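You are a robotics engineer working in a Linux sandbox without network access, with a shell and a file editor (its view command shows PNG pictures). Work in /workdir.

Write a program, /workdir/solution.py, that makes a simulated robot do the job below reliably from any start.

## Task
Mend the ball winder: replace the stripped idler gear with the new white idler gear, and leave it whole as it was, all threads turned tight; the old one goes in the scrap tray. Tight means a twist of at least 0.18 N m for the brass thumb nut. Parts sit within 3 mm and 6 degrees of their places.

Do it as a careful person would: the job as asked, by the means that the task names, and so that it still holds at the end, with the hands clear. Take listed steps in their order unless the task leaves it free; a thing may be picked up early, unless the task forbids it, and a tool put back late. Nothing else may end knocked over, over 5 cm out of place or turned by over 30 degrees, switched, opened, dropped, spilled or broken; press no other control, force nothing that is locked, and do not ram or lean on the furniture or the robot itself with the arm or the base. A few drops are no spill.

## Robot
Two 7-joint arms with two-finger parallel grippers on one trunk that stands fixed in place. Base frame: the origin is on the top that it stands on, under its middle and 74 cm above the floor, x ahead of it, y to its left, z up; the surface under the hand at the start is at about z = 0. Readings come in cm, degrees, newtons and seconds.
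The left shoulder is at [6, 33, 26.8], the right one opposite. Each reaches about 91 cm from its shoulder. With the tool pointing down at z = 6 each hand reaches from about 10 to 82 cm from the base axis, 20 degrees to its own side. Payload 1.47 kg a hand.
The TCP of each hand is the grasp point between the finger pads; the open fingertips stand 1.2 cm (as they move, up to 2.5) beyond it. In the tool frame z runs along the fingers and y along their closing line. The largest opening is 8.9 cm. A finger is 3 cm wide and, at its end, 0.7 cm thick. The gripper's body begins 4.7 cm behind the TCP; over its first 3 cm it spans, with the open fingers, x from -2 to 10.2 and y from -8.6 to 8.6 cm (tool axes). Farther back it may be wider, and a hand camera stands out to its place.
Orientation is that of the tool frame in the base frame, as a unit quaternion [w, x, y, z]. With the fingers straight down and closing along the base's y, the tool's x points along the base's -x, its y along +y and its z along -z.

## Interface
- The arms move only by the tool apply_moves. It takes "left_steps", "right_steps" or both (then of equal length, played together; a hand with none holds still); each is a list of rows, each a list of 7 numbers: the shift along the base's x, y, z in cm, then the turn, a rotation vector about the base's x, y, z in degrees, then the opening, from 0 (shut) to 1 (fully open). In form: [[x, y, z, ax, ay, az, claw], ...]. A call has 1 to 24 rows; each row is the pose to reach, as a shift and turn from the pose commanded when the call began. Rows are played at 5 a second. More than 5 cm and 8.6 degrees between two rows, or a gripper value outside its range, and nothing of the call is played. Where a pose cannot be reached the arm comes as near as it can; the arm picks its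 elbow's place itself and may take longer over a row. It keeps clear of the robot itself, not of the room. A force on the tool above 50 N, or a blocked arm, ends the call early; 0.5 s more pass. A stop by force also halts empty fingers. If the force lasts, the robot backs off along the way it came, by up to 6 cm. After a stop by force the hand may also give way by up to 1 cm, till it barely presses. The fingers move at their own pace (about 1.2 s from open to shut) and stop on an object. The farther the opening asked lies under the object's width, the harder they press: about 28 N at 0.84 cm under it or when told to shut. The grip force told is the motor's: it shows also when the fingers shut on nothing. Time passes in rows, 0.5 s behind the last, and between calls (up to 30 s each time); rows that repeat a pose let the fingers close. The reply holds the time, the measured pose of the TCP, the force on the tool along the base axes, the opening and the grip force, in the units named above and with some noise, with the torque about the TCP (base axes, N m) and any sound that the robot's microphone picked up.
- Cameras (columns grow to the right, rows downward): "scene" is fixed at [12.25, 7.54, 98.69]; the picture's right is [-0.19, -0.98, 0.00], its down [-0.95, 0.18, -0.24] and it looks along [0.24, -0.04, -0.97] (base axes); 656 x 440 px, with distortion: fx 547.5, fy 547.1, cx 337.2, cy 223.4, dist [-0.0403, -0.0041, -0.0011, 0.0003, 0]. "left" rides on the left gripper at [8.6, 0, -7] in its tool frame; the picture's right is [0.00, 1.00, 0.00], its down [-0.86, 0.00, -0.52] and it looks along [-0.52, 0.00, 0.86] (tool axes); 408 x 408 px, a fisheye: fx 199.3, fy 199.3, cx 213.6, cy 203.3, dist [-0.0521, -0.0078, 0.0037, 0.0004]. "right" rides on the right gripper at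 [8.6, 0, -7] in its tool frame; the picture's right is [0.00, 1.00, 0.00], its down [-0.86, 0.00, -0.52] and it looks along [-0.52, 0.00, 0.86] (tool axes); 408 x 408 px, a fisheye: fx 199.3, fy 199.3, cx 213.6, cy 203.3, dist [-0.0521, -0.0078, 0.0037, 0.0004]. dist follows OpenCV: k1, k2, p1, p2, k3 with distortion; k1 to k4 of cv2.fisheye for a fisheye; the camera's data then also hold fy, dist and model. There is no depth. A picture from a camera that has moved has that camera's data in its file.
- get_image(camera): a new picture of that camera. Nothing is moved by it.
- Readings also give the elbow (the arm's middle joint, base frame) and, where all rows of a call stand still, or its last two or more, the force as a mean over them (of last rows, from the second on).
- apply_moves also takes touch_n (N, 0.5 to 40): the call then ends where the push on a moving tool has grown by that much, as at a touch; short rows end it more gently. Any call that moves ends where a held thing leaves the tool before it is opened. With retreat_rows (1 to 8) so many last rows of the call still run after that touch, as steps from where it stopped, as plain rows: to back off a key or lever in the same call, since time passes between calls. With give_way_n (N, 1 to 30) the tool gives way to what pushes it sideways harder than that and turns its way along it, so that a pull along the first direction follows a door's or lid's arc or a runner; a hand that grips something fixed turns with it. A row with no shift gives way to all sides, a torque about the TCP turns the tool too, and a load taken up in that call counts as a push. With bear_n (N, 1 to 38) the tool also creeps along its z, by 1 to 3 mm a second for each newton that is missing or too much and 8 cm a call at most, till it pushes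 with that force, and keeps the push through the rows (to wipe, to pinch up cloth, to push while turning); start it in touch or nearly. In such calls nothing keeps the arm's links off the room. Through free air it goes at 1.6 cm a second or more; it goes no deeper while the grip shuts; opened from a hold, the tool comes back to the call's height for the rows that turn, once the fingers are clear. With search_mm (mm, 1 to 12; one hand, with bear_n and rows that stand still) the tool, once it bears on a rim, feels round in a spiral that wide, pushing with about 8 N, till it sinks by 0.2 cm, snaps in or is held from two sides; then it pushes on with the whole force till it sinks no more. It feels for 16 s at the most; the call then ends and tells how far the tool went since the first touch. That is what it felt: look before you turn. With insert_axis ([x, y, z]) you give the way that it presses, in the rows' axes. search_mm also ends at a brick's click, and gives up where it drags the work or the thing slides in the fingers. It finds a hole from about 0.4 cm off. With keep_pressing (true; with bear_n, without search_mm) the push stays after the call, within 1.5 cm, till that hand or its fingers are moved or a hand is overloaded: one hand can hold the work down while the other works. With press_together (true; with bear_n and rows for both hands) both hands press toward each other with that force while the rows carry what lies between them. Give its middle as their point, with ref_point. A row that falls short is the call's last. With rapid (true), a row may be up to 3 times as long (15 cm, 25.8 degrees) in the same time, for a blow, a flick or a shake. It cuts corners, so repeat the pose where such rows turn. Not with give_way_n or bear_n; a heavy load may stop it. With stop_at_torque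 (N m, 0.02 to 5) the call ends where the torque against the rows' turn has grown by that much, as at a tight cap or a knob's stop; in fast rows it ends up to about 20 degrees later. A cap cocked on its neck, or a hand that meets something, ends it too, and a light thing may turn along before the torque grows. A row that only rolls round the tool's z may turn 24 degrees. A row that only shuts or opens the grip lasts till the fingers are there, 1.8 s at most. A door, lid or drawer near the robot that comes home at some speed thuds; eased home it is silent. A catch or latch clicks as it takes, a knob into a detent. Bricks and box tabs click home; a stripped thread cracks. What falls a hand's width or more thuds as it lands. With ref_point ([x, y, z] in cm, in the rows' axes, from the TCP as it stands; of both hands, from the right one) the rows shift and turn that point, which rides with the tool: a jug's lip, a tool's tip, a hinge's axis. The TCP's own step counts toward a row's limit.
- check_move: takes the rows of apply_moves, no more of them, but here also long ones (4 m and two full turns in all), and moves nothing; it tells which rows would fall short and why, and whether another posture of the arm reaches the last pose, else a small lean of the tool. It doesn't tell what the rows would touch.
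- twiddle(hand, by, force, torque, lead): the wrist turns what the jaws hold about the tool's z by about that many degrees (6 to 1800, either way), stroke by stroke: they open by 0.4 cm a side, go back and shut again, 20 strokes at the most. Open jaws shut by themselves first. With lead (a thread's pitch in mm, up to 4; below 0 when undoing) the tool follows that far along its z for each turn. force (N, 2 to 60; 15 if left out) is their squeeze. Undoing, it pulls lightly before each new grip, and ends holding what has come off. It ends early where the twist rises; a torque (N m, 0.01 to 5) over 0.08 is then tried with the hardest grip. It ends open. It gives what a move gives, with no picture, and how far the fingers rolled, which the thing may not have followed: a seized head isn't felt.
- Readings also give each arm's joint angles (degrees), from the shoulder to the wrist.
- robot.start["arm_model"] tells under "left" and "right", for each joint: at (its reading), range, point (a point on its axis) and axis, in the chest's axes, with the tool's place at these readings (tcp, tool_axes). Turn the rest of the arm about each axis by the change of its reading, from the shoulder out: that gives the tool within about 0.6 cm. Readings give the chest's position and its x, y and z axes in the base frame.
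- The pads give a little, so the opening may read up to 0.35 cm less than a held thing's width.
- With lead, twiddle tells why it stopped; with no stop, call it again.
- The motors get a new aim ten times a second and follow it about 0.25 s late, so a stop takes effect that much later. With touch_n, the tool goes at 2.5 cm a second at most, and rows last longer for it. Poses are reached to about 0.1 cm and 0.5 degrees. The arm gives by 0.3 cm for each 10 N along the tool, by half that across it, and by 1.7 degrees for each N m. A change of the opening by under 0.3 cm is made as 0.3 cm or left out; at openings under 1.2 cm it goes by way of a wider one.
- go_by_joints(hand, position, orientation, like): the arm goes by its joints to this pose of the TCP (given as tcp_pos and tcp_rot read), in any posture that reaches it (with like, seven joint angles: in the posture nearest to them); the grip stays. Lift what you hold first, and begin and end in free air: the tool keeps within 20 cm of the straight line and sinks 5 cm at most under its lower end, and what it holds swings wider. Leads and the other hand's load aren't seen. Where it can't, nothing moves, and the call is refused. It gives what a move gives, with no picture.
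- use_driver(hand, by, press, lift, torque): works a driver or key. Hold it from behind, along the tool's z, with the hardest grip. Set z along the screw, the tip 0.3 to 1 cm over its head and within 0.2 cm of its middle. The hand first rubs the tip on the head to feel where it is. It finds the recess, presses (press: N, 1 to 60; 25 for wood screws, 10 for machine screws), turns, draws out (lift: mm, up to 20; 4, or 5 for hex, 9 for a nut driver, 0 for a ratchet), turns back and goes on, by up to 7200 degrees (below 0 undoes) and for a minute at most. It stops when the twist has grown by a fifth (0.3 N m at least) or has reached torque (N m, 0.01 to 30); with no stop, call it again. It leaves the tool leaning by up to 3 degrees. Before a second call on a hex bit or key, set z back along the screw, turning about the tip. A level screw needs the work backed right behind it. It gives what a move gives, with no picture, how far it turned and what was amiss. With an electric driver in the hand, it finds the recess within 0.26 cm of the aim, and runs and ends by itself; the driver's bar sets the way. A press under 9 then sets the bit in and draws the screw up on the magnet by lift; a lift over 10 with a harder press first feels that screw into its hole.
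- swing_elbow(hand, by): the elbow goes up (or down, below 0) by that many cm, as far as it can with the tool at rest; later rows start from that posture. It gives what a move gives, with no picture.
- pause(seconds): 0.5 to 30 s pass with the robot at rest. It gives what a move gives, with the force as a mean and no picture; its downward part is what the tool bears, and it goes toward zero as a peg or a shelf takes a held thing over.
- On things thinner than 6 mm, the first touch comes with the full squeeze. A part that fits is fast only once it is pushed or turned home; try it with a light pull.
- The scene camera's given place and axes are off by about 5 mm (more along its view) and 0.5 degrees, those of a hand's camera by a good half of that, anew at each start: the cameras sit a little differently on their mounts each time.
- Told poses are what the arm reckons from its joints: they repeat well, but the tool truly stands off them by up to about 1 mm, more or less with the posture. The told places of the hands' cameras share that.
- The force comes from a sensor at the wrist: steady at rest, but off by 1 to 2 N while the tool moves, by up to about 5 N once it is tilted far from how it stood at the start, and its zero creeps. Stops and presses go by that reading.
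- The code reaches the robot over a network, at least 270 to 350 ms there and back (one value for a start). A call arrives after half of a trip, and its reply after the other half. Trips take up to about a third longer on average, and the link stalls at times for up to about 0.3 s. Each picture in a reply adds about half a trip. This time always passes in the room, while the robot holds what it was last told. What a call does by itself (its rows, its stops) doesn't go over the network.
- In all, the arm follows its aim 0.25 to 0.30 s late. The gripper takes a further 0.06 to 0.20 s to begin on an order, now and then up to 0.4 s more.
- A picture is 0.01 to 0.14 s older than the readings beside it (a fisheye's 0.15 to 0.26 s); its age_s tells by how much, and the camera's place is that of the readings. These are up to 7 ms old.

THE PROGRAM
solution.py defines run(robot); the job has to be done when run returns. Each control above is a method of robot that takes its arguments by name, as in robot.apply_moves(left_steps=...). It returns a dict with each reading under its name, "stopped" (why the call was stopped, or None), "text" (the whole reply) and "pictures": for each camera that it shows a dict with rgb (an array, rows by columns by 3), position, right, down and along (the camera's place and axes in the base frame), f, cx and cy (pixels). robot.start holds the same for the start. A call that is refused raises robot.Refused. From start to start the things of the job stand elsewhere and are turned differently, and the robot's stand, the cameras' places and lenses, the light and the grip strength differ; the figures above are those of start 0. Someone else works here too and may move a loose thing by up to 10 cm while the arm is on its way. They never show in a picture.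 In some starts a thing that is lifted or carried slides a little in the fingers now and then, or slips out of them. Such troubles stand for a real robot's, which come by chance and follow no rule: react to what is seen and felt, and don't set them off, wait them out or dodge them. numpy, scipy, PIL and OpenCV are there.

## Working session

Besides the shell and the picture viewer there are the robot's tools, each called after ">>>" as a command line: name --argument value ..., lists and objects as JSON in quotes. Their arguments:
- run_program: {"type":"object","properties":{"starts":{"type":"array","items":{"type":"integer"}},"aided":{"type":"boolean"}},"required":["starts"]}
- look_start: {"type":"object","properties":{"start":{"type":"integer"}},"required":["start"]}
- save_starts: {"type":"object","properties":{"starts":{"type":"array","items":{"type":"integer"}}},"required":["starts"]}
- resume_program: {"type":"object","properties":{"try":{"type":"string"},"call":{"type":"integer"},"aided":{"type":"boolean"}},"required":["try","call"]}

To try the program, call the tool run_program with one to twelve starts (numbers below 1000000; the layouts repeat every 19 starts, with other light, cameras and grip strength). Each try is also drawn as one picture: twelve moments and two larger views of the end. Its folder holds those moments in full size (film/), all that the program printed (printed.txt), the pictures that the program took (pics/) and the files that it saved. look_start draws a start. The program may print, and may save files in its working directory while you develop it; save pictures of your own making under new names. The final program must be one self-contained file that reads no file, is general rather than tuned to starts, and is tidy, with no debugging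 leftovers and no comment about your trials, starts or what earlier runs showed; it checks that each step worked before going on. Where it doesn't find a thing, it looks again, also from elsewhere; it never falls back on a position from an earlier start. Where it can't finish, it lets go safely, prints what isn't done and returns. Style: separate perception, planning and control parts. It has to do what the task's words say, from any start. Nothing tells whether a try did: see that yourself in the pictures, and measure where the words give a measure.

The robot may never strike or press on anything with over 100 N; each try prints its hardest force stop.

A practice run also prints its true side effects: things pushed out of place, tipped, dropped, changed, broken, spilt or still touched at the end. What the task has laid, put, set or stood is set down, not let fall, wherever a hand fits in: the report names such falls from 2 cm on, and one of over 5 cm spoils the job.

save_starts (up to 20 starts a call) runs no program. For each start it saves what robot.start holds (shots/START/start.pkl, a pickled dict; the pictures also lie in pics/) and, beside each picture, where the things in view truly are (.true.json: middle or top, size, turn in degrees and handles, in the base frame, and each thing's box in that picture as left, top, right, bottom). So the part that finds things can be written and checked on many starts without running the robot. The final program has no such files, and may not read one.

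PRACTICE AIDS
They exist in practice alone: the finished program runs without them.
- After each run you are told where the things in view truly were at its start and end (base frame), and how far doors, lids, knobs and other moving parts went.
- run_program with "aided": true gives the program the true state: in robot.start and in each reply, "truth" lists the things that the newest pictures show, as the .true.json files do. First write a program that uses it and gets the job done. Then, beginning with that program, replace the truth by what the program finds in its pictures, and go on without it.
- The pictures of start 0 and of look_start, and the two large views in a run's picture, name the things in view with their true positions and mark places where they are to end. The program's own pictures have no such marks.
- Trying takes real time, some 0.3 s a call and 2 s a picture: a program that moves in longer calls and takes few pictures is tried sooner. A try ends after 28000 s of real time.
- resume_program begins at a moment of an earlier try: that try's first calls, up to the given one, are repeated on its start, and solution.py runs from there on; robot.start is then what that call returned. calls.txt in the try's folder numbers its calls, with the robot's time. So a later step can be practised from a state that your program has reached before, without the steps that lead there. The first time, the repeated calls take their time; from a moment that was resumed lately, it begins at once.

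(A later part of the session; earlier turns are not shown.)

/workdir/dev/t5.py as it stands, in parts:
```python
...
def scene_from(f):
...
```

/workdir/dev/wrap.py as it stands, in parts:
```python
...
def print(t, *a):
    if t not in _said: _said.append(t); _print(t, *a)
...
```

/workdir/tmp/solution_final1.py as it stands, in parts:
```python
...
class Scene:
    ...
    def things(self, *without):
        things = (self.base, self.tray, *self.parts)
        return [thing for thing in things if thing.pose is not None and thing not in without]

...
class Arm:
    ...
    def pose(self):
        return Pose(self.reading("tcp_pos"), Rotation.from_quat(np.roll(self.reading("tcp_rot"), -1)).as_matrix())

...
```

```bash
cd /workdir && cat src/00_head.py src/10_shapes.py src/15_parts.py; cat dev/t5.py dev/mkresume.py dev/wrap.py
```

```text
"""Mend the ball winder: strip it, swap the idler gear, and build it up again.

Lengths are in cm, angles in degrees, forces in N; places are in the base frame.
"""
import contextlib
import functools
import itertools
import math
from dataclasses import dataclass

import cv2
import numpy as np
from scipy.ndimage import gaussian_filter, map_coordinates, maximum_filter
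from scipy.optimize import least_squares
from scipy.spatial.transform import Rotation


# ----------------------------------------------------------------------------
# Geometry
# ----------------------------------------------------------------------------

UP = np.array([0.0, 0.0, 1.0])


def rotation(vector):
    return Rotation.from_rotvec(np.asarray(vector, float), degrees=True).as_matrix()


def rotation_vector(matrix):
    return Rotation.from_matrix(matrix).as_rotvec(degrees=True)


def about_z(angle):
    return rotation([0, 0, angle])


def wrap(angle, period=360.0):
    return (angle + period / 2) % period - period / 2


def heading(vector):
    return math.degrees(math.atan2(vector[1], vector[0]))


def norm(vector):
    return float(np.linalg.norm(vector))


def unit(vectors):
    return vectors / np.maximum(np.linalg.norm(vectors, axis=-1, keepdims=True), 1e-9)


def at_height(point, z):
    return np.array([point[0], point[1], z], float)


def shortest_turn(a, b):
    """The smallest rotation that takes the direction a to the direction b."""
    axis = np.cross(a, b)
    angle = math.degrees(math.atan2(norm(axis), float(np.dot(a, b))))
    return rotation(unit(axis) * angle)


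def span(limit, step):
    count = round(limit / step)
    return np.arange(-count, count + 1) * step


def outwards(limit, step):
    """The values of a span, the smallest first."""
    return sorted(span(limit, step), key=abs)


def nearest_first(origin, length, width, step, point):
    """The spots of a grid round an origin, by their distance from a point."""
    x, y = np.meshgrid(span(length, step), span(width, step))
    spots = origin(np.c_[x.ravel(), y.ravel(), np.zeros(x.size)])
    return spots[np.argsort(np.linalg.norm((spots - point)[:, :2], axis=1), kind="stable")]


def downward(facing, lean=0.0):
    """The tool pointing down with its camera side towards a heading; lean swings the fingertips that way."""
    return about_z(facing) @ np.diag([1.0, -1.0, -1.0]) @ rotation([0, lean, 0])


class Pose:
    """A rigid placement: position p and rotation matrix R."""

    def __init__(self, p=(0, 0, 0), R=None):
        self.p = np.array(p, float)
        self.R = np.eye(3) if R is None else np.array(R, float)

    def __matmul__(self, other):
        return Pose(self.p + self.R @ other.p, self.R @ other.R)

    def __call__(self, points):
        return np.asarray(points, float) @ self.R.T + self.p

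    def inverse(self):
        return Pose(-self.R.T @ self.p, self.R.T)

    def shifted(self, shift):
        return Pose(self.p + shift, self.R)

    def raised(self, height):
        return self.shifted(height * UP)

    def level_with(self, z):
        return Pose(at_height(self.p, z), self.R)

    def nudged(self, step):
        """Shifted by step[:3] and turned about its own origin by step[3:]."""
        return Pose(self.p + step[:3], rotation(step[3:]) @ self.R)

    def upright(self, turn=0.0):
        """Stood level at the same place, and turned about the vertical."""
        return Pose(self.p, about_z(turn) @ shortest_turn(self.R[:, 2], UP) @ self.R)

    @property
    def yaw(self):
        return heading(self.R[:, 0])

    @property
    def tilt(self):
        return math.degrees(math.acos(np.clip(self.R[2, 2], -1, 1)))

    @property
    def facing(self):
        """Of a tool: the heading of its camera side."""
        return heading(self.R[:, 1]) + 90


# ----------------------------------------------------------------------------
# Shapes of the parts
# ----------------------------------------------------------------------------

@dataclass(frozen=True)
class Round:
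    """An upright cylinder or cone stump; rims names the ends (0 and 1) that show an edge."""
    z0: float
    z1: float
    r0: float
    r1: float = 0.0
    x: float = 0.0
    y: float = 0.0
    bore: float = 0.0
    rims: tuple = (0, 1)
    colour: str = ""
    opaque: bool = True

    def radius(self, z):
        return self.r0 + ((self.r1 or self.r0) - self.r0) * (z - self.z0) / (self.z1 - self.z0)

    def holds(self, points, margin):
        z = points[..., 2]
        off = np.hypot(points[..., 0] - self.x, points[..., 1] - self.y)
        return (z > self.z0 - margin) & (z < self.z1 + margin) & (off < self.radius(z) + margin)

    def box(self):
        r = max(self.r0, self.r1)
        return np.array([[self.x - r, self.y - r, self.z0], [self.x + r, self.y + r, self.z1]])

    @functools.cache
    def corners(self):
        return np.concatenate([circle(self.x, self.y, z, self.radius(z), 0.6)[0] for z in (self.z0, self.z1)])

    def edges(self, eye, spacing):
        """Points and tangents of the rims and of the outline seen from eye."""
        ends = [(self.z0, self.z1)[end] for end in self.rims]
        parts = [circle(self.x, self.y, z, self.radius(z), spacing) for z in ends]
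        if self.bore:
            end = self.z1 if eye[2] > self.z0 else self.z0
            parts.append(circle(self.x, self.y, end, self.bore, spacing / 2))
        offset = eye[:2] - (self.x, self.y)
        reach = self.radius(eye[2]) / max(norm(offset), 1e-6)
        if abs(reach) < 1:
            for side in (-1, 1):
                angle = math.atan2(offset[1], offset[0]) + side * math.acos(reach)
                ends = [(self.x + self.radius(z) * math.cos(angle),
                         self.y + self.radius(z) * math.sin(angle), z) for z in (self.z0, self.z1)]
                parts.append(line(*ends, spacing))
        return parts


@dataclass(frozen=True)
class Block:
    """A box along its own axes; holes are (x, y, radius) through it."""
    x0: float
    x1: float
    y0: float
    y1: float
    z0: float
    z1: float
    holes: tuple = ()
    colour: str = ""
    opaque: bool = True

    def holds(self, points, margin):
        low, high = self.box()
        return np.all((points > low - margin) & (points < high + margin), axis=-1)

    def box(self):
        return np.array([[self.x0, self.y0, self.z0], [self.x1, self.y1, self.z1]])

    @functools.cache
    def corners(self):
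        low, high = self.box()
        return np.array(list(itertools.product(np.linspace(low[0], high[0], 7), *self.box().T[1:])))

    def edges(self, eye, spacing):
        corners = [(self.x0, self.y0), (self.x1, self.y0), (self.x1, self.y1), (self.x0, self.y1)]
        parts = []
        for a, b in zip(corners, corners[1:] + corners[:1]):
            parts += [line((*a, z), (*b, z), 2 * spacing) for z in (self.z0, self.z1)]
        top = self.z1 if eye[2] > self.z0 else self.z0
        return parts + [circle(x, y, top, r, spacing / 2) for x, y, r in self.holes]


def circle(x, y, z, radius, spacing):
    count = max(10, round(2 * math.pi * radius / spacing))
    angles = np.arange(count) * 2 * math.pi / count
    cos, sin, zero = np.cos(angles), np.sin(angles), np.zeros(count)
    return np.c_[x + radius * cos, y + radius * sin, z + zero], np.c_[-sin, cos, zero]


def line(a, b, spacing):
    a, b = np.array(a, float), np.array(b, float)
    count = max(1, round(norm(b - a) / spacing))
    along = (np.arange(count)[:, None] + 0.5) / count
    return a + along * (b - a), np.tile(unit(b - a), (count, 1))


@functools.lru_cache(maxsize=256)
def fill(solid, spacing):
    """Points all through a solid."""
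    axes = [np.linspace(low, high, 2 + int((high - low) / spacing)) for low, high in solid.box().T]
    points = np.stack(np.meshgrid(*axes), axis=-1).reshape(-1, 3)
    return points[solid.holds(points, 0.12)]


@dataclass(frozen=True, eq=False)
class Body:
    """Solids at a pose."""
    solids: tuple
    pose: Pose

    def holds(self, points, margin):
        local = self.pose.inverse()(points)
        return np.any([solid.holds(local, margin) for solid in self.solids], axis=0)

    def edges(self, eye, spacing):
        local = self.pose.inverse()(eye)
        parts = [part for solid in self.solids for part in solid.edges(local, spacing)]
        points, tangents = (np.concatenate(column) for column in zip(*parts))
        return self.pose(points), tangents @ self.pose.R.T

    def cloud(self, spacing=0.4):
        return self.pose(np.concatenate([fill(solid, spacing) for solid in self.solids]))

    def corners(self):
        return self.pose(np.concatenate([solid.corners() for solid in self.solids]))

    def at(self, pose):
        return Body(self.solids, pose)


BOARD_TOP = 0.9
FULL_OPENING = 8.87

# Each shape has its origin in the middle of its foot. The base's x runs towards the crank.
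STUD_X, SPINDLE_X, PIN_X = 10.2, 4.2, -1.0
BASE = (
    Block(-11.9, 11.9, -4.73, 4.73, 0.35, 1.58, colour="blue"),
    Round(1.74, 2.63, 3.44, x=SPINDLE_X), Round(1.74, 2.63, 1.47, x=-SPINDLE_X),
    Round(1.58, 3.64, 0.26, x=PIN_X),
    *(solid for side in (-1, 1) for solid in (
        Round(1.58, 3.92, 1.0, x=side * STUD_X, colour="blue"), Round(3.92, 5.72, 0.23, x=side * STUD_X),
        Round(2.63, 4.72, 0.89, x=side * SPINDLE_X), Round(4.72, 6.04, 0.35, x=side * SPINDLE_X))),
)
BOARD = (Block(-45, 45, -18, 18, -0.2, 0, opaque=False),)
TRAY = (Block(-6, 6, -4.5, 4.5, 1.8, 1.97, colour="grey", opaque=False),)
TRAY_FLOOR = 0.4
TRAY_WALLS = (Block(-6, 6, -4.5, 4.5, 0, TRAY_FLOOR), *(Block(x, x + 0.5, -4.5, 4.5, 0, 2) for x in (-6, 5.5)),
              *(Block(-6, 6, y, y + 0.5, 0, 2) for y in (-4.5, 4)))
NUT = (Round(0, 0.47, 0.78, bore=0.35, colour="brass"), Round(0.47, 1.55, 1.27, bore=0.35, colour="brass"))
COVER = (Block(-11.8, 11.8, -2.7, 2.7, 1.0, 1.55, colour="glass", opaque=False,
               holes=((-STUD_X, 0, 0.37), (-SPINDLE_X, 0, 1.0), (SPINDLE_X, 0, 1.0), (STUD_X, 0, 0.37))),)
COVER_WITH_LIPS = (Block(-11.8, 11.8, -2.7, 2.7, 0, 1.55),)
CRANK = (Round(0, 2.32, 1.58, colour="red"), Block(-4.37, -1.4, -0.7, 0.7, 1.82, 2.32, colour="red"),
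         Round(2.32, 3.8, 0.45, 0.85, x=-3.68, rims=(0,)), Round(3.8, 4.85, 0.85, 0.5, x=-3.68, rims=(1,)))
CONE = (Round(0, 1.85, 1.04), Round(1.85, 2.0, 2.92, colour="cream"),
        Round(2.0, 8.4, 1.88, 1.57, rims=(0,), colour="cream"), Round(8.4, 8.7, 1.57, 1.31, rims=(1,)))


def gear_solids(colour):
    return Round(0, 0.95, 1.8, bore=0.39, colour=colour), Round(0.95, 2.05, 0.89, bore=0.39, colour=colour)


def fingertip(opening):
    """How far the fingertips stand beyond the TCP."""
    return float(np.interp(opening, [2.6, 3.5, 4.5, 5.5, 7.0, FULL_OPENING], [2.5, 2.45, 2.38, 2.2, 1.87, 1.2]))


def hand_solids(opening):
    """The fingers and the palm in the tool frame."""
    tip, inner = fingertip(opening), opening / 2
    solids = [Block(-2.3, 2.3, -6, 6, -12, -4.7)]
    for thickness, z0, z1 in ((0.8, -1.8, 0), (1.6, -3.6, -1.5), (3.0, -6, -3.4), (5.0, -8, -5.6)):
        for side in (-1, 1):
            y0, y1 = sorted((side * inner, side * (inner + thickness)))
            solids.append(Block(-1.5, 1.5, y0, y1, tip + z0, tip + z1))
    return tuple(solids)


@dataclass(eq=False)
class Thing:
    """Something on the board. It looks the same after a turn by period, which is 0 if it is round."""
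    name: str
    solids: tuple
    period: float
    pose: Pose = None
    lost: bool = False

    @property
    def body(self):
        return Body(self.solids, self.pose)

    @property
    def shape(self):
        return Body(self.solids, Pose())

    @property
    def bulk(self):
        """The room that it takes up."""
        return Body({TRAY: TRAY_WALLS, COVER: COVER_WITH_LIPS}.get(self.solids, self.solids), self.pose)

    @property
    def colour(self):
        return next(solid.colour for solid in self.solids if solid.colour)

    @property
    def yaw_spread(self):
        return 30 / np.abs(self.shape.cloud()[:, 0]).max() if self.period else 0.0


@dataclass(eq=False)
class Part(Thing):
    """A part of the winder that the hand moves."""
    seat: Pose = None     # its place in the frame of the base
    hold: float = 0.0     # height of the TCP over its foot in the plain grip from above
    width: float = 0.0    # what the jaws close on
    band: tuple = ()      # between which heights over its foot the jaws can take it
    steady: float = 0.0   # the tilt from which it falls back onto its foot
    perch: float = 0.0    # how far over its seat it rests before it is pushed or turned home
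    entry: float = 1.8    # how far over its seat it is clear of the pins
    seated: bool = True

    @property
    def gap(self):
        """The opening with which the fingers come and go."""
        return self.width + 1.6

    @property
    def waist(self):
        return sum(self.band) / 2


def winder_parts():
    """The cone, the crank, both nuts, the cover, the stripped gear and the white one."""
    gear = dict(period=0, seat=Pose([PIN_X, 0, 1.7]), hold=2.65, width=3.45, band=(0.2, 0.8), steady=45, entry=2.5)
    nut = dict(solids=NUT, period=0, hold=2.75, width=2.5, band=(0.7, 1.3), steady=20, perch=0.54)
    return [
        Part("cone", CONE, 0, seat=Pose([-SPINDLE_X, 0, 4.8]), hold=7.3, width=3.45, band=(4.9, 5.9), steady=5,
             perch=0.12),
        Part("crank", CRANK, 360, seat=Pose([SPINDLE_X, 0, 4.8]), hold=2.9, width=3.2, band=(0.6, 1.9), steady=15,
             perch=0.12),
        Part("nut by the crank", seat=Pose([STUD_X, 0, 4.5]), **nut),
        Part("nut by the cone", seat=Pose([-STUD_X, 0, 4.5]), **nut),
        Part("cover", COVER, 180, seat=Pose([0, 0, 2.9]), hold=2.45, width=5.4, band=(0.3, 1.3), steady=40,
             entry=2.7),
        Part("stripped gear", gear_solids("brass"), **gear),
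        Part("white gear", gear_solids("white"), seated=False, **gear),
    ]


exec(open('/workdir/dev/lib.py').read())
import re, dataclasses
src = open('/workdir/dev/drops.py').read()
def scene_from(f):
    r = pickle.load(open(f,'rb')); sc = Scene()
    for t in (sc.board, sc.base, sc.tray, *sc.parts):
        if t.name in r['belief']:
            p,R,s = r['belief'][t.name]; t.pose = Pose(p,R)
            if s is not None: t.seated = s
            t.lost = t.name in r['lost']
    if sc.crank.seated: sc.crank.seat = sc.base.pose.inverse() @ sc.crank.pose
    v = loadview(f, Pose(*r['mount'])); sc.judge_light(v)
    return sc, v, r
OPQ = (dataclasses.replace(COVER[0], opaque=True),)
if __name__ == '__main__':
  for run in sorted(glob.glob('/workdir/runs/022_*')):
    step=''; pic=None
    for l in open(run+'/log.txt'):
        if l.startswith('=='): step=l[3:].strip()
        if m:=re.match(r'#(\d+) picture',l): pic=int(m[1])
        if 'follow_winder' in l and 'cover' in step:
            sc,v,r = scene_from(f'{run}/p{pic:04d}.pkl')
            without = [sc.cover] if (sc.cover.seated and 'fitting' in step) else []
            bodies = [t.body for t in sc.winder() if t not in without]; others = sc.bodies(*(t for t in sc.winder() if t not in without))
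            pose = align(bodies, [v], others, [span(.3,.05)]*2+[[0]]*3+[span(1.2,.3)]); pose = fit_edges(moved_together(bodies,pose),[v],others,[.3,.3,0,0,0,1])
            B = moved_together(bodies,pose); Bn=[b for b in B if b.solids is not COVER]
            O2 = others+[Body(OPQ, sc.cover.pose)]
            e1 = edge_match(B,[v],others); e2 = edge_match(Bn,[v],O2)
            bad = [edge_match(moved_together(Bn, pose.shifted(np.array(d))),[v],O2)[0] for d in ([.25,0,0],[0,.25,0],[0,.6,0],[.6,0,0])]
            bad1 = [edge_match(moved_together(B, pose.shifted(np.array(d))),[v],others)[0] for d in ([.25,0,0],[0,.25,0],[0,.6,0],[.6,0,0])]
            print(run[-2:], step[:3], pic, r['held'], '%.2f/%d %.2f/%d'%(*e1,*e2), np.array(bad1), np.array(bad))
            if pic>300 and run.endswith('37'): break
# writes tmp/e_resume.py: restores the program's belief from a saved picture, then runs the given code
import pickle,sys,numpy as np
r=pickle.load(open(sys.argv[1],'rb')); side=list(r['pictures'])[0]
B={k:(p.tolist(),R.tolist(),s) for k,(p,R,s) in r['belief'].items()}
open('/workdir/tmp/e_resume.py','w').write(f'''
def resume_init(self, robot):
    self.robot, self.scene = robot, Scene(); sc = self.scene
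    self.hands = [Fitter(Arm(robot, side), sc) for side in ("right", "left")]
    B = {B!r}
    for t in (sc.board, sc.base, sc.tray, *sc.parts):
        p, R, s = B[t.name]; t.pose = Pose(p, R); t.lost = t.name in {r['lost']!r}
        if s is not None: t.seated = s
    if sc.crank.seated: sc.crank.seat = sc.base.pose.inverse() @ sc.crank.pose
    self.main = h = next(h for h in self.hands if h.arm.side == {side!r}); h.mount, h.oriented = Pose(*{[m.tolist() for m in r['mount']]!r}), True
    for h in self.hands: h.arm.posture = {{'left': [35.9, -26.7, -16.4, 126.4, -7.4, 79.3, 0], 'right': [48.0, -18.4, -10.9, 116.5, -3.5, 81.6, 0]}}[h.arm.side]
Repair.__init__ = resume_init
def resume_run(self):
    sc = self.scene; hand = self.main
    {sys.argv[2]}
Repair.run = resume_run
''')


# ---- development wrapper ----
import pickle, time as _time
np.set_printoptions(suppress=True, precision=2, linewidth=250)
LOG = open('log.txt', 'w')
_print = print
def log(*a): _print(*a, file=LOG, flush=True)
_said = []
def print(t, *a):
    if t not in _said: _said.append(t); _print(t, *a)
class Proxy:
    def __init__(s, robot):
        s._r = robot; s.start = robot.start; s.Refused = robot.Refused; s.n = 0; s.last = robot.start; s.truth = None; s.job = None
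    def __getattr__(s, name):
        def call(**kw):
            r = getattr(s._r, name)(**kw); s.n += 1
            if name == 'get_image':
                d = dict(r); d['read'] = {k: v for k, v in s.last.items() if k != 'pictures'}
                if s.job:
                    sc = s.job.scene; h = next(h for h in s.job.hands if h.arm.side == kw['camera']); m = h.mount or Pose(); d['mount'] = (m.p, m.R)
                    d['belief'] = {t.name: (t.pose.p, t.pose.R, getattr(t, 'seated', None)) for t in (sc.board, *sc.things()) if t.pose is not None}
                    d['lost'] = [t.name for t in sc.things() if t.lost]; d['held'] = h.held and h.held.name
                pickle.dump(d, open(f'p{s.n:04d}.pkl', 'wb')); s.truth = r.get('truth'); log(f'#{s.n} picture')
                return r
            if 'clock' not in r: log(f'#{s.n} {name}', r['text'][:200].replace('\n', ' | ')); return r
            s.last = r; side = kw.get('hand') or ('left' if 'left_steps' in kw else 'right')
            P = Pose(R=Rotation.from_quat(np.roll(r[side+'_tcp_rot'], -1)).as_matrix())
            keys = ('clock','left_','right_','chest','left joints','right joints','stops so far')
            extra = ' | '.join(l[:170] for l in r['text'].split('\n') if not l.startswith(keys))
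            rows = kw.get(side+'_steps'); o = {k: v for k, v in kw.items() if 'steps' not in k}
            log(f"#{s.n} {side[0]} t={r['clock']:.0f} {len(rows) if rows else name} {np.array(rows[-1]) if rows else ''} {o or ''} p={np.array(r[side+'_tcp_pos'])} f={wrap(P.facing):.1f} tl={180-P.tilt:.1f} F={np.array(r[side+'_force'])} T={r[side+'_wrist_torque'][2]:.2f} o={r[side+'_opening']} j7={r[side+'_joint angles'][6]:.0f} {extra}")
            return r
        return call
NAMES = {'cone':'winding cone','crank':'winder crank','cover':'gear cover','stripped gear':'stripped idler gear','white gear':'white idler gear','winder':'ball winder base','scrap tray':'scrap tray'}
def vs_truth(thing, pose=None):
    pose = pose or thing.pose
    if not PROXY.truth or pose is None: return ''
    T = [t for t in PROXY.truth if t['name'] == NAMES.get(thing.name, 'brass thumb nut') and 'centre' in t]
    if not T: return 'no truth'
    mid = {'cone':[0,0,4.35],'crank':[-1.4,0,2.4],'cover':[0,0,.8],'winder':[0,0,3.05],'scrap tray':[0,0,1]}.get(thing.name, [0,0,1.05 if 'gear' in thing.name else .8])
    c = pose(mid); t = min(T, key=lambda t: norm(c-t['centre']))
    dy = wrap(pose.yaw - t['yaw'] - (90 if thing.name == 'crank' else 0), min(thing.period, 180)) if thing.period else 0
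    return f"err={c-t['centre']} dyaw={dy:.1f} tilt={pose.tilt:.1f}/{t.get('tilt')}"
LAST = {'e': (0, 0), 'c': 0}
def trace(cls, name, thing=None):
    fn = getattr(cls, name)
    def wrapped(self, *a, **k):
        t0 = _time.process_time(); r = fn(self, *a, **k); th = thing(self, *a); pose = r if isinstance(r, Pose) else th.pose
        what = f'moved {r.p-th.pose.p} {rotation_vector(r.R@th.pose.R.T)}' if isinstance(r, Pose) else r
        log(f"   {name} {th.name} -> {what} {pose.p if pose else None} {vs_truth(th, pose)} e={LAST['e'][0]:.2f}/{LAST['e'][1]} cpu={_time.process_time()-t0:.1f}" + (f" dz={LAST['fit'].p[2]-pose.p[2]:.2f}" if name == 'sits_home' else '')); return r
    setattr(cls, name, wrapped)
for _n in ('confirm', 'search', 'pose_in_hand', 'sits_home', 'locate', 'patches'): trace(Scene, _n, lambda s, t, *a: t)
for _n in ('follow_winder', 'survey', 'find_winder'): trace(Scene, _n, lambda s, *a: s.base)
_em, _cm, _fe, _settle = edge_match, colour_match, fit_edges, Scene.settle
def edge_match(*a): LAST['e'] = _em(*a); return LAST['e']
def colour_match(*a): LAST['c'] = _cm(*a); return LAST['c']
def fit_edges(*a, **k): LAST['fit'] = _fe(*a, **k); return LAST['fit']
def settle(self, thing, pose, views, *a, **k):
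    r = _settle(self, thing, pose, views, *a, **k); log(f"      settle {thing.name} {r[0].p} e={LAST['e'][0]:.2f}/{LAST['e'][1]} c={LAST['c']:.2f} s={r[1]:.2f} moved={norm(r[0].p-pose.p):.2f}"); return r
Scene.settle = settle
def announce(cls, name):
    fn = getattr(cls, name)
    def wrapped(self, *a, **k):
        log(f"  > {name} {self.arm.side} {[getattr(x, 'name', '') for x in a]}"); return fn(self, *a, **k)
    setattr(cls, name, wrapped)
for _n in ('survey', 'find_fallen', 'reach_aslant', 'park', 'drag'): announce(Hand, _n)
_attempt = Repair.attempt
def attempt(self, name, action, *things):
    def act(*a):
        log(f'== {name}')
        try: return action(*a)
        except (Setback, self.robot.Refused) as e: log(f'!! SETBACK {e}'); raise
    return _attempt(self, name, act, *things)
Repair.attempt = attempt
def run(robot):
    global PROXY
    PROXY = Proxy(robot); job = Repair(PROXY); PROXY.job = job
    job.run(); print('time', PROXY.last['clock'], 'calls', PROXY.n)
```

```bash
cd /workdir && cat src/35_scene.py; cat dev/lib.py dev/ed.py
```

```text
# ----------------------------------------------------------------------------
# Perception: what stands where
# ----------------------------------------------------------------------------

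GOOD_EDGES = 0.6
SURE_EDGES = 0.72
GOOD_COLOUR = 0.35
WINDER_EDGES = 0.46


class Scene:
    """The things of the job and where the pictures put them."""

    def __init__(self):
        self.board = Thing("board", BOARD, 180)
        self.base = Thing("winder", BASE, 360)
        self.tray = Thing("scrap tray", TRAY, 180)
        self.parts = winder_parts()
        self.cone, self.crank, *self.nuts, self.cover, self.old_gear, self.new_gear = self.parts

    def things(self, *without):
        things = (self.base, self.tray, *self.parts)
        return [thing for thing in things if thing.pose is not None and thing not in without]

    def bodies(self, *without):
        return [thing.body for thing in self.things(*without) if not thing.lost]

    def winder(self):
        return [self.base, *(part for part in self.parts if part.seated)]

    def loose_parts(self, *without):
        return self.things(self.tray, *self.winder(), *without)

    def seat_of(self, part):
        return self.base.pose @ part.seat

    def on_pins(self, part):
        """Whether a part stands over its seat."""
        return part.pose.tilt < 10 and norm((part.pose.p - self.seat_of(part).p)[:2]) < 0.6

    def put_winder(self, pose):
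        self.base.pose = pose
        for part in self.winder()[1:]:
            part.pose = self.seat_of(part)

    def on_board(self, points, margin=0.0):
        if self.board.pose is None:
            return np.ones(points.shape[:-1], bool)
        local = np.abs(self.board.pose.inverse()(points)[..., :2])
        return np.all(local < BOARD[0].box()[1, :2] - margin, axis=-1)

    def behind_board(self, point):
        return self.board.pose.inverse()(point)[1] - BOARD[0].y1

    def floor(self, points, margin=0.5):
        """The height of the board or of the table under the points."""
        return np.where(self.on_board(points, margin), BOARD_TOP, 0.0)

    def in_tray(self, part):
        return bool(np.all(np.abs(self.tray.pose.inverse()(part.pose.p)[:2]) < (4.4, 2.9)))

    def search_spots(self, thing):
        """Where to look for a thing: where it was last, and then along the board's middle and its near edge."""
        last, board = (thing.pose or self.base.pose).p, self.board.pose
        return [last, *(spot for y in (0, -14) for spot in nearest_first(board @ Pose([0, y, 0]), 26, 0, 26, last))]

    def judge_light(self, view):
        """Takes the colour of the lit, bare board as the measure for all other colours."""
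        if self.board.pose is None:
            return
        x, y = np.meshgrid(span(42, 1.5), span(15, 1.5))
        points = self.board.pose(np.c_[x.ravel(), y.ravel(), np.zeros(x.size)])
        colours = sample(view.image, view.project(points[view.sees(points, self.bodies())]))
        if len(colours) > 40:
            order = np.argsort(colours.sum(axis=1))
            view.board_colour = np.median(colours[order[len(order) * 4 // 10:len(order) * 8 // 10]], axis=0)

    # The winder and the board

    def rough_winder(self, pose):
        """The winder at a pose, without the crank's arm, which may point anywhere."""
        return [Body(BASE, pose), *(Body(part.solids[:1] if part is self.crank else part.solids, pose @ part.seat)
                                    for part in self.winder()[1:])]

    def find_winder(self, views):
        """Finds the winder roughly: anywhere at first, and later near where it stood."""
        if self.board.pose is None:
            start, yaws, radius = Pose([35, 0, BOARD_TOP]), span(180, 6), 65
        else:
            start, yaws, radius = self.base.pose, span(42, 3), 18

        def score(pose):
            bodies = [body for body in self.rough_winder(pose) if body.solids not in (COVER, self.old_gear.solids)]
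            return colour_match(bodies, views, [])

        best = max(proposals(self.base, start, yaws, views, [], radius, self.on_board, 0.6), key=score, default=None)
        if best is None or score(best) < 0.48:
            return False
        self.put_winder(best)
        return True

    def survey(self, views):
        """Measures the winder, and the camera's place on its mount, in views from several sides."""
        others = self.bodies(*self.winder())
        pose = calibrate(self.rough_winder(self.base.pose), views, others)
        if edge_match(self.rough_winder(pose), views, others)[0] < 0.5:
            return False
        self.put_winder(pose)
        return True

    def measure_board(self, views):
        """Finds the board under the winder; its y points away from the robot."""
        pose = align([Body(BOARD, self.base.pose)], views, self.bodies(),
                     [span(12, 0.4), span(9, 0.3), [0], [0], [0], [0]])
        self.board.pose = pose.upright(0 if pose.R[0, 1] > 0 else 180)

    def measure_crank(self, views):
        """Notes which way the crank points."""
        crank, others = self.crank, self.bodies(self.crank)
        pose = max((crank.pose.upright(turn) for turn in range(0, 360, 6)),
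                   key=lambda turned: colour_match([Body(CRANK[1:2], turned)], views, others))
        pose = align([Body(CRANK, pose)], views, others, [[0]] * 5 + [span(12, 1.5)])
        pose = fit_edges([Body(CRANK, pose)], views, others, [0.05, 0.05, 0, 0, 0, 3])
        crank.seat = crank.seat.upright(pose.yaw - crank.pose.yaw)
        self.put_winder(self.base.pose)

    def follow_winder(self, view, *without):
        """Measures the winder anew, as it creeps a little under the work."""
        bodies = [thing.body for thing in self.winder() if thing not in without]
        others = self.bodies(*(thing for thing in self.winder() if thing not in without))

        def crept(limit):
            start = align(bodies, [view], others, [span(limit, limit / 6)] * 2 + [[0]] * 3 + [span(4 * limit, limit)])
            fitted = fit_edges(moved_together(bodies, start), [view], others, [0.3, 0.3, 0, 0, 0, 1])
            return edge_match(moved_together(bodies, fitted), [view], others)[0] - 0.04 * limit, fitted

        share, pose = max(crept(0.3), crept(1.5), key=lambda found: found[0])
        if share > WINDER_EDGES:
            self.put_winder(pose)
        return share > WINDER_EDGES

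    def sits_home(self, part, view):
        """Whether the picture shows the part on its seat and down at its height."""
        body, others = part.body, self.bodies(part)
        pose = align([body], [view], others, [[0], [0], np.arange(-0.3, 2.5, 0.1), [0], [0], [0]], doubt=0.1)
        pose = fit_edges([body.at(pose)], [view], others, [0.02, 0.02, 0.4, 0, 0, part.yaw_spread])
        return abs(pose.p[2] - part.pose.p[2]) < 0.3 and edge_match([body.at(pose)], [view], others)[0] > WINDER_EDGES

    # Loose things that stand upright

    def rating(self, body, views, others, enough=GOOD_EDGES):
        """How well the pictures show the body; 0 if it is not there."""
        edges, count = edge_match([body], views, others)
        colour = colour_match([body], views, others)
        if count < 30 * len(views) - 15:
            return 0.0
        sure = np.interp(count, [30, 40, 350], [1, SURE_EDGES, GOOD_EDGES])
        needed = np.interp(colour, [0, GOOD_COLOUR, 0.8], [sure, enough, enough - 0.06])
        return edges * min(1.0, 0.5 + colour) if edges > needed else 0.0

    def settle(self, thing, pose, view, enough=GOOD_EDGES):
        """Fits the standing thing near a pose. Gives the pose and its rating."""
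        body, others, turn = thing.shape.at(pose), self.bodies(thing), thing.yaw_spread
        turns = span(1.5 * turn, turn / 4) if turn else [0]
        pose = align([body], [view], others, [span(0.8, 0.1)] * 2 + [[0]] * 3 + [turns], doubt=0.03)
        pose = fit_edges([body.at(pose)], [view], others, [0.3, 0.3, 0, 0, 0, turn])
        return pose, self.rating(body.at(pose), [view], others, enough)

    def confirm(self, thing, view):
        pose, rating = self.settle(thing, thing.pose, view)
        if rating:
            thing.pose = pose
        return bool(rating)

    def search(self, thing, view, centre, radius, enough=GOOD_EDGES):
        """Looks for the thing standing on the board within a radius."""
        start = Pose(at_height(centre, BOARD_TOP), about_z(thing.pose.yaw if thing.pose else 0))
        yaws = span(thing.period / 2, 1.5 * thing.yaw_spread) if thing.period else [0]
        found = [self.settle(thing, pose, view, enough)
                 for pose in proposals(thing, start, yaws, [view], self.bodies(thing), radius, self.on_board)]
        pose, rating = max(found, key=lambda candidate: candidate[1], default=(None, 0))
        if rating:
            thing.pose, thing.lost = pose, False
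        return bool(rating)

    def track(self, thing, view):
        """Measures a thing where it stood, or nearby, as someone may have moved it."""
        return self.confirm(thing, view) or self.search(thing, view, thing.pose.p, 13)

    def track_all(self, view, *without):
        """Keeps up with the loose things that the view shows well, and notes those that are gone."""
        for thing in self.things(*without, *self.winder()):
            near = norm(thing.pose.p - view.camera.p) < 30
            if near and not thing.lost and view.sees(thing.body.cloud(), self.bodies(thing), clearly=True).mean() > 0.7:
                if not self.settle(thing, thing.pose, view, 0.5)[1] and not self.search(thing, view, thing.pose.p, 12):
                    thing.lost = colour_match([thing.body], [view], self.bodies(thing)) < 0.15

    def measure_tray(self, view):
        """Measures the tray and the stripped gear that should be in it."""
        self.tray.lost = not self.track(self.tray, view)
        self.old_gear.lost = not self.confirm(self.old_gear, view)

    def pose_in_hand(self, part, view):
        """The pose of a held part, which may have slid or turned between the fingers."""
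        body, axes, turn = part.body, downward(view.hand.pose.facing), part.yaw_spread
        turns = span(turn, turn / 4) if turn else [0]

        def slid(limit):
            start = align([body], [view], [], [[0], [0], span(limit, 0.1), [0], span(6, 3), turns], axes, doubt=0.1)
            fitted = fit_edges([body.at(start)], [view], [], [0.04, 0.04, 0.4, 0, 2, turn], axes)
            return edge_match([body.at(fitted)], [view], [])[0] - 0.06 * limit, fitted

        pose = max(slid(1.2), slid(max(1.2, part.hold / 2)), key=lambda found: found[0])[1]
        if part is not self.cover and Pose(R=part.pose.R.T @ pose.R).tilt < 4:
            pose = fit_edges([body.at(Pose(pose.p, part.pose.R))], [view], [], [0.02, 0.02, 0.4, 0, 0, turn], axes)
        return pose

    # Parts that have fallen

    def patches(self, part, views, centre):
        """Places round a centre that show the part's colour, the likeliest first."""
        volume = ColourVolume(part.colour, views, self.bodies(part), centre, 24, 0.6)
        peaks = [(point, strength - 0.012 * norm((point - part.pose.p)[:2]))
                 for point, strength in volume.peaks(min(part.width, 3.5)) if self.behind_board(point) < -1]
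        return [point for point, _ in sorted(peaks, key=lambda peak: -peak[1])]

    def locate(self, part, patch, wide_views, near_views):
        """Fits the part, whichever way up it lies, to a patch of its colour."""
        others, radius = self.bodies(part), 20 if part is self.cover else 8
        volume = ColourVolume(part.colour, wide_views + near_views, others, patch, radius, radius / 32)
        pose = fit_fallen(part, likely_poses(part, volume, patch), near_views, others, self.floor)
        if not self.rating(part.shape.at(pose), near_views, others):
            return False
        if pose.tilt < 8 and abs(pose.p[2] - BOARD_TOP) < 0.3:
            pose = pose.upright().level_with(BOARD_TOP)
        part.pose, part.lost = pose, False
        return True


import pickle, glob, json, sys, time, os
from PIL import Image
for _f in sorted(glob.glob('/workdir/src/*.py')): exec(compile(open(_f).read(), _f, 'exec'))
np.set_printoptions(suppress=True, precision=2, linewidth=200)
def tool_of(pic):
    cam = Pose(pic['position'], np.c_[pic['right'], pic['down'], pic['along']])
    a = math.radians(31.2)
    return cam @ Pose([8.6,0,-7], np.c_[[0,1,0],[-math.cos(a),0,-math.sin(a)],[-math.sin(a),0,math.cos(a)]]).inverse()
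def loadview(f, mount=None):
    r = pickle.load(open(f,'rb')); side, pic = list(r['pictures'].items())[0]
    o = r['read'][side+'_opening'] if 'read' in r else 8.87
    v = View(pic, Body(hand_solids(o), tool_of(pic)), mount or Pose()); v.rgb = pic['rgb']; v.truth = r.get('truth'); v.opening = o
    return v
SOL = lambda: {'ball winder base': (BASE, 0, 180), 'scrap tray': (TRAY, 0, 0), 'brass thumb nut': (NUT, 0, 0), 'gear cover': (COVER, 0, 180), 'winder crank': (CRANK, 1.4, 90),
       'winding cone': (CONE, 0, 0), 'white idler gear': (gear_solids('white'), 0, 0), 'stripped idler gear': (gear_solids('brass'), 0, 0)}
def true_bodies(truth):
    out = {}
    for t in truth:
        if t['name'] in SOL() and 'centre' in t:
            s, off, dy = SOL()[t['name']]; R = about_z(t['yaw']+dy)
            name = t['name'] + ('2' if t['name'] in out else '')
            out[name] = Body(s, Pose(at_height(t['centre'], t['foot_top_z'][0]) + R[:,0]*off, R))
    return out
def overlay(v, bodies, others=(), scale=4, crop=True, spacing=0.15, pad=12):
    im = cv2.resize(v.rgb, None, fx=scale, fy=scale, interpolation=cv2.INTER_CUBIC)
    im = (255*(im/255.)**0.75).astype(np.uint8)
    P,T = v.outline(list(bodies), list(others), spacing); U = v.project(P)
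    for u in U: cv2.circle(im, tuple(int(round(x)) for x in (u+.5)*scale-.5), 1 if scale>2 else 0, (0,255,0), -1)
    if crop and len(U):
        a = np.maximum((U.min(0)-pad)*scale,0).astype(int); b = ((U.max(0)+pad)*scale).astype(int); im = im[a[1]:b[1], a[0]:b[0]]
    return im
def tile(ims, out='/workdir/tmp/a.png', width=1600):
    x=y=h=0; pos=[]
    for i in ims:
        if x+i.shape[1]>width and x: x=0; y+=h; h=0
        pos.append((x,y)); x+=i.shape[1]+3; h=max(h,i.shape[0]+3)
    W=Image.new('RGB',(max(p[0]+i.shape[1] for p,i in zip(pos,ims)),y+h))
    for p,i in zip(pos,ims): W.paste(Image.fromarray(i),p)
    W.save(out)
def sub(f, a, b, n=1):
    f = '/workdir/src/' + f; s = open(f).read(); assert a in s, (f, a); open(f, 'w').write(s.replace(a, b) if n == 0 else s.replace(a, b, n))
```

```bash
cd /workdir && ls runs/028_start58 runs/028_start58/film runs/028_start58/pics | head -80; cat runs/028_start58/printed.txt; sed -n 250,275p runs/028_start58/calls.txt | cut -c1-200
```

```text
runs/028_start58:
calls.txt
film
film.png
pics
printed.txt
solution.py

runs/028_start58/film:
00_0s.png
01_39s.png
02_84s.png
03_124s.png
04_205s.png
05_289s.png
06_446s.png
07_625s.png
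08_775s.png
09_914s.png
10_1131s.png
11_1291s.png

runs/028_start58/pics:
000_left.json
000_left.png
000_right.json
000_right.png
000_scene.json
000_scene.png
006_right.json
006_right.png
008_right.json
008_right.png
011_right.json
011_right.png
014_right.json
014_right.png
016_right.json
016_right.png
019_right.json
019_right.png
022_right.json
022_right.png
031_right.json
031_right.png
040_right.json
040_right.png
045_right.json
045_right.png
049_right.json
049_right.png
058_right.json
058_right.png
067_right.json
067_right.png
071_right.json
071_right.png
074_right.json
074_right.png
141_right.json
141_right.png
149_right.json
149_right.png
153_right.json
153_right.png
156_right.json
156_right.png
218_right.json
218_right.png
225_right.json
225_right.png
229_right.json
229_right.png
232_right.json
232_right.png
239_right.json
239_right.png
248_right.json
248_right.png
250_right.json
While scrapping the stripped gear: the winder is not where it stood
While scrapping the stripped gear: the winder does not look as it should
While fitting the cover: the fingers cannot get at the cover where it lay
While fitting the cover: the fingers cannot get at the cover where it lay
While fitting the cover: the fingers cannot get at the cover where it lay
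While fitting the cover: the fingers cannot get at the cover where it lay
While fitting the cover: the fingers cannot get at the cover where it lay
While fitting the cover: the fingers cannot get at the cover where it lay
While fitting the cover: the fingers cannot get at the cover where it lay
While fitting the cover: the fingers cannot get at the cover where it lay
While fitting the cover: the fingers cannot get at the cover where it lay
While fitting the cover: the fingers cannot get at the cover where it lay
While fitting the cover: the fingers cannot get at the cover where it lay
While fitting the cover: the fingers cannot get at the cover where it lay
Not done: fitting the cover; fitting the nut by the crank; fitting the nut by the cone; fitting the crank; fitting the cone; checking the scrap tray
250 457.8 s apply_moves
251 458.1 s get_image
252 459.9 s apply_moves
253 461.8 s apply_moves
254 464.1 s apply_moves
255 464.5 s get_image
256 466.1 s apply_moves
257 468.1 s apply_moves
258 468.5 s get_image
259 470.1 s apply_moves
260 472.4 s apply_moves
261 474.0 s apply_moves
262 478.1 s apply_moves
263 479.8 s apply_moves
264 481.4 s apply_moves
265 483.1 s apply_moves
266 483.4 s get_image
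267 487.1 s apply_moves
268 493.0 s apply_moves
269 494.9 s apply_moves
270 498.7 s apply_moves
271 500.6 s apply_moves
272 501.0 s get_image
273 503.0 s apply_moves
274 506.9 s apply_moves
275 508.8 s apply_moves
```

```bash
cd /workdir && cat > dev/t14.py <<'EOF'
exec(open('/workdir/dev/t5.py').read().split("if __name__")[0])
sc,v,r = scene_from('/workdir/runs/029_start58/p0251.pkl')
for t in (sc.board,*sc.things()): print(t.name, t.pose.p, round(t.pose.yaw,1), getattr(t,'seated',None))
EOF
python3 dev/t14.py; grep -E "^(==|!!|  )" runs/029_start58/log.txt | grep -v settle | cut -c1-150 | sed -n 60,100p
```

```text
board [ 38.24 -27.9    0.9 ] -90.3 None
winder [ 35.38 -27.75   0.9 ] 89.6 None
scrap tray [ 44.48 -58.04   0.9 ] -90.1 None
cone [ 25.51 -41.89   0.9 ] 89.7 False
crank [ 26.53 -23.83   0.9 ] -0.1 False
nut by the crank [ 35.51 -11.51   0.9 ] 89.6 False
nut by the cone [ 42.48 -42.7    0.9 ] 89.9 False
cover [ 46.43 -15.79   0.9 ] 89.3 False
stripped gear [ 44.36 -58.03   1.3 ] 89.7 False
white gear [ 35.38 -28.75   2.6 ] 89.6 True
   confirm cover -> True [ 46.42 -15.74   0.9 ]  e=0.97/370 cpu=0.2
   confirm cover -> True [ 46.43 -15.8    0.9 ]  e=0.82/357 cpu=0.2
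   confirm cover -> True [ 46.36 -15.81   0.9 ]  e=0.88/329 cpu=0.2
   pose_in_hand cover -> moved [-0.03  0.03 -0.02] [-0.09 -0.    0.06] [ 35.48 -27.74   6.97]  e=0.79/333 cpu=0.1
   follow_winder winder -> True [ 35.42 -27.73   0.9 ]  e=0.78/693 cpu=0.3
   pose_in_hand cover -> moved [-0.01 -0.03 -0.02] [-0.1  -0.   -0.04] [ 35.45 -27.76   6.53]  e=0.80/331 cpu=0.1
   follow_winder winder -> True [ 35.37 -27.77   0.9 ]  e=0.77/688 cpu=0.3
   follow_winder winder -> True [ 35.38 -27.76   0.9 ]  e=0.82/726 cpu=0.4
   sits_home cover -> True [ 35.38 -27.76   3.8 ]  e=0.85/345 cpu=0.1 dz=0.00
== fitting the nut by the crank
   confirm nut by the crank -> True [ 35.55 -11.5    0.9 ]  e=0.88/75 cpu=0.0
   confirm nut by the crank -> True [ 35.56 -11.51   0.9 ]  e=0.96/75 cpu=0.0
   confirm nut by the crank -> True [ 35.64 -11.52   0.9 ]  e=0.97/57 cpu=0.0
   pose_in_hand nut by the crank -> moved [0.03 0.07 0.07] [0. 0. 0.] [ 35.42 -17.53   7.61]  e=0.66/66 cpu=0.1
   follow_winder winder -> True [ 35.31 -27.74   0.9 ]  e=0.75/970 cpu=0.4
   pose_in_hand nut by the crank -> moved [0.03 0.04 0.  ] [0. 0. 0.] [ 35.47 -17.45   7.11]  e=0.87/63 cpu=0.1
   follow_winder winder -> True [ 35.28 -27.74   0.9 ]  e=0.78/972 cpu=0.3
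   follow_winder winder -> True [ 35.29 -27.77   0.9 ]  e=0.77/1036 cpu=0.3
   sits_home nut by the crank -> True [ 35.33 -17.57   5.4 ]  e=0.96/75 cpu=0.0 dz=0.03
== fitting the nut by the cone
   confirm nut by the cone -> True [ 42.49 -42.7    0.9 ]  e=0.92/75 cpu=0.0
   confirm nut by the cone -> True [ 42.44 -42.7    0.9 ]  e=0.99/75 cpu=0.0
   confirm nut by the cone -> True [ 42.38 -42.72   0.9 ]  e=0.96/52 cpu=0.0
   pose_in_hand nut by the cone -> moved [ 0.08  0.05 -0.04] [0. 0. 0.] [ 35.3  -37.92   7.56]  e=0.95/51 cpu=0.0
   follow_winder winder -> True [ 35.42 -27.75   0.9 ]  e=0.83/790 cpu=0.3
   pose_in_hand nut by the cone -> moved [0.02 0.02 0.07] [0. 0. 0.] [ 35.38 -37.9    7.29]  e=0.94/51 cpu=0.0
   follow_winder winder -> True [ 35.39 -27.77   0.9 ]  e=0.84/840 cpu=0.3
   follow_winder winder -> True [ 35.27 -27.81   0.9 ]  e=0.86/934 cpu=0.4
   sits_home nut by the cone -> True [ 35.06 -38.01   5.4 ]  e=0.93/74 cpu=0.0 dz=-0.12
== fitting the crank
   confirm crank -> True [ 26.49 -23.81   0.9 ]  e=0.82/135 cpu=0.2
   confirm crank -> True [ 26.52 -23.79   0.9 ]  e=0.72/128 cpu=0.2
   confirm crank -> True [ 26.54 -23.69   0.9 ]  e=0.69/113 cpu=0.2
!! SETBACK the crank slipped out of the fingers
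== fitting the crank
  > find_fallen right ['crank', '']
   patches crank -> [array([ 29.14, -23.09,   3.  ])] [ 27.34 -23.69   0.9 ]  e=0.69/113 cpu=1.4
   locate crank -> True [ 29.51 -23.26   1.9 ]  e=0.85/410 cpu=10.3
  > reach_aslant right ['crank']
  > park right ['']
   pose_in_hand crank -> moved [ 0.01 -0.    0.07] [-0.   -0.    0.76] [ 25.6  -15.57   3.92]  e=0.64/110 cpu=0.1
```

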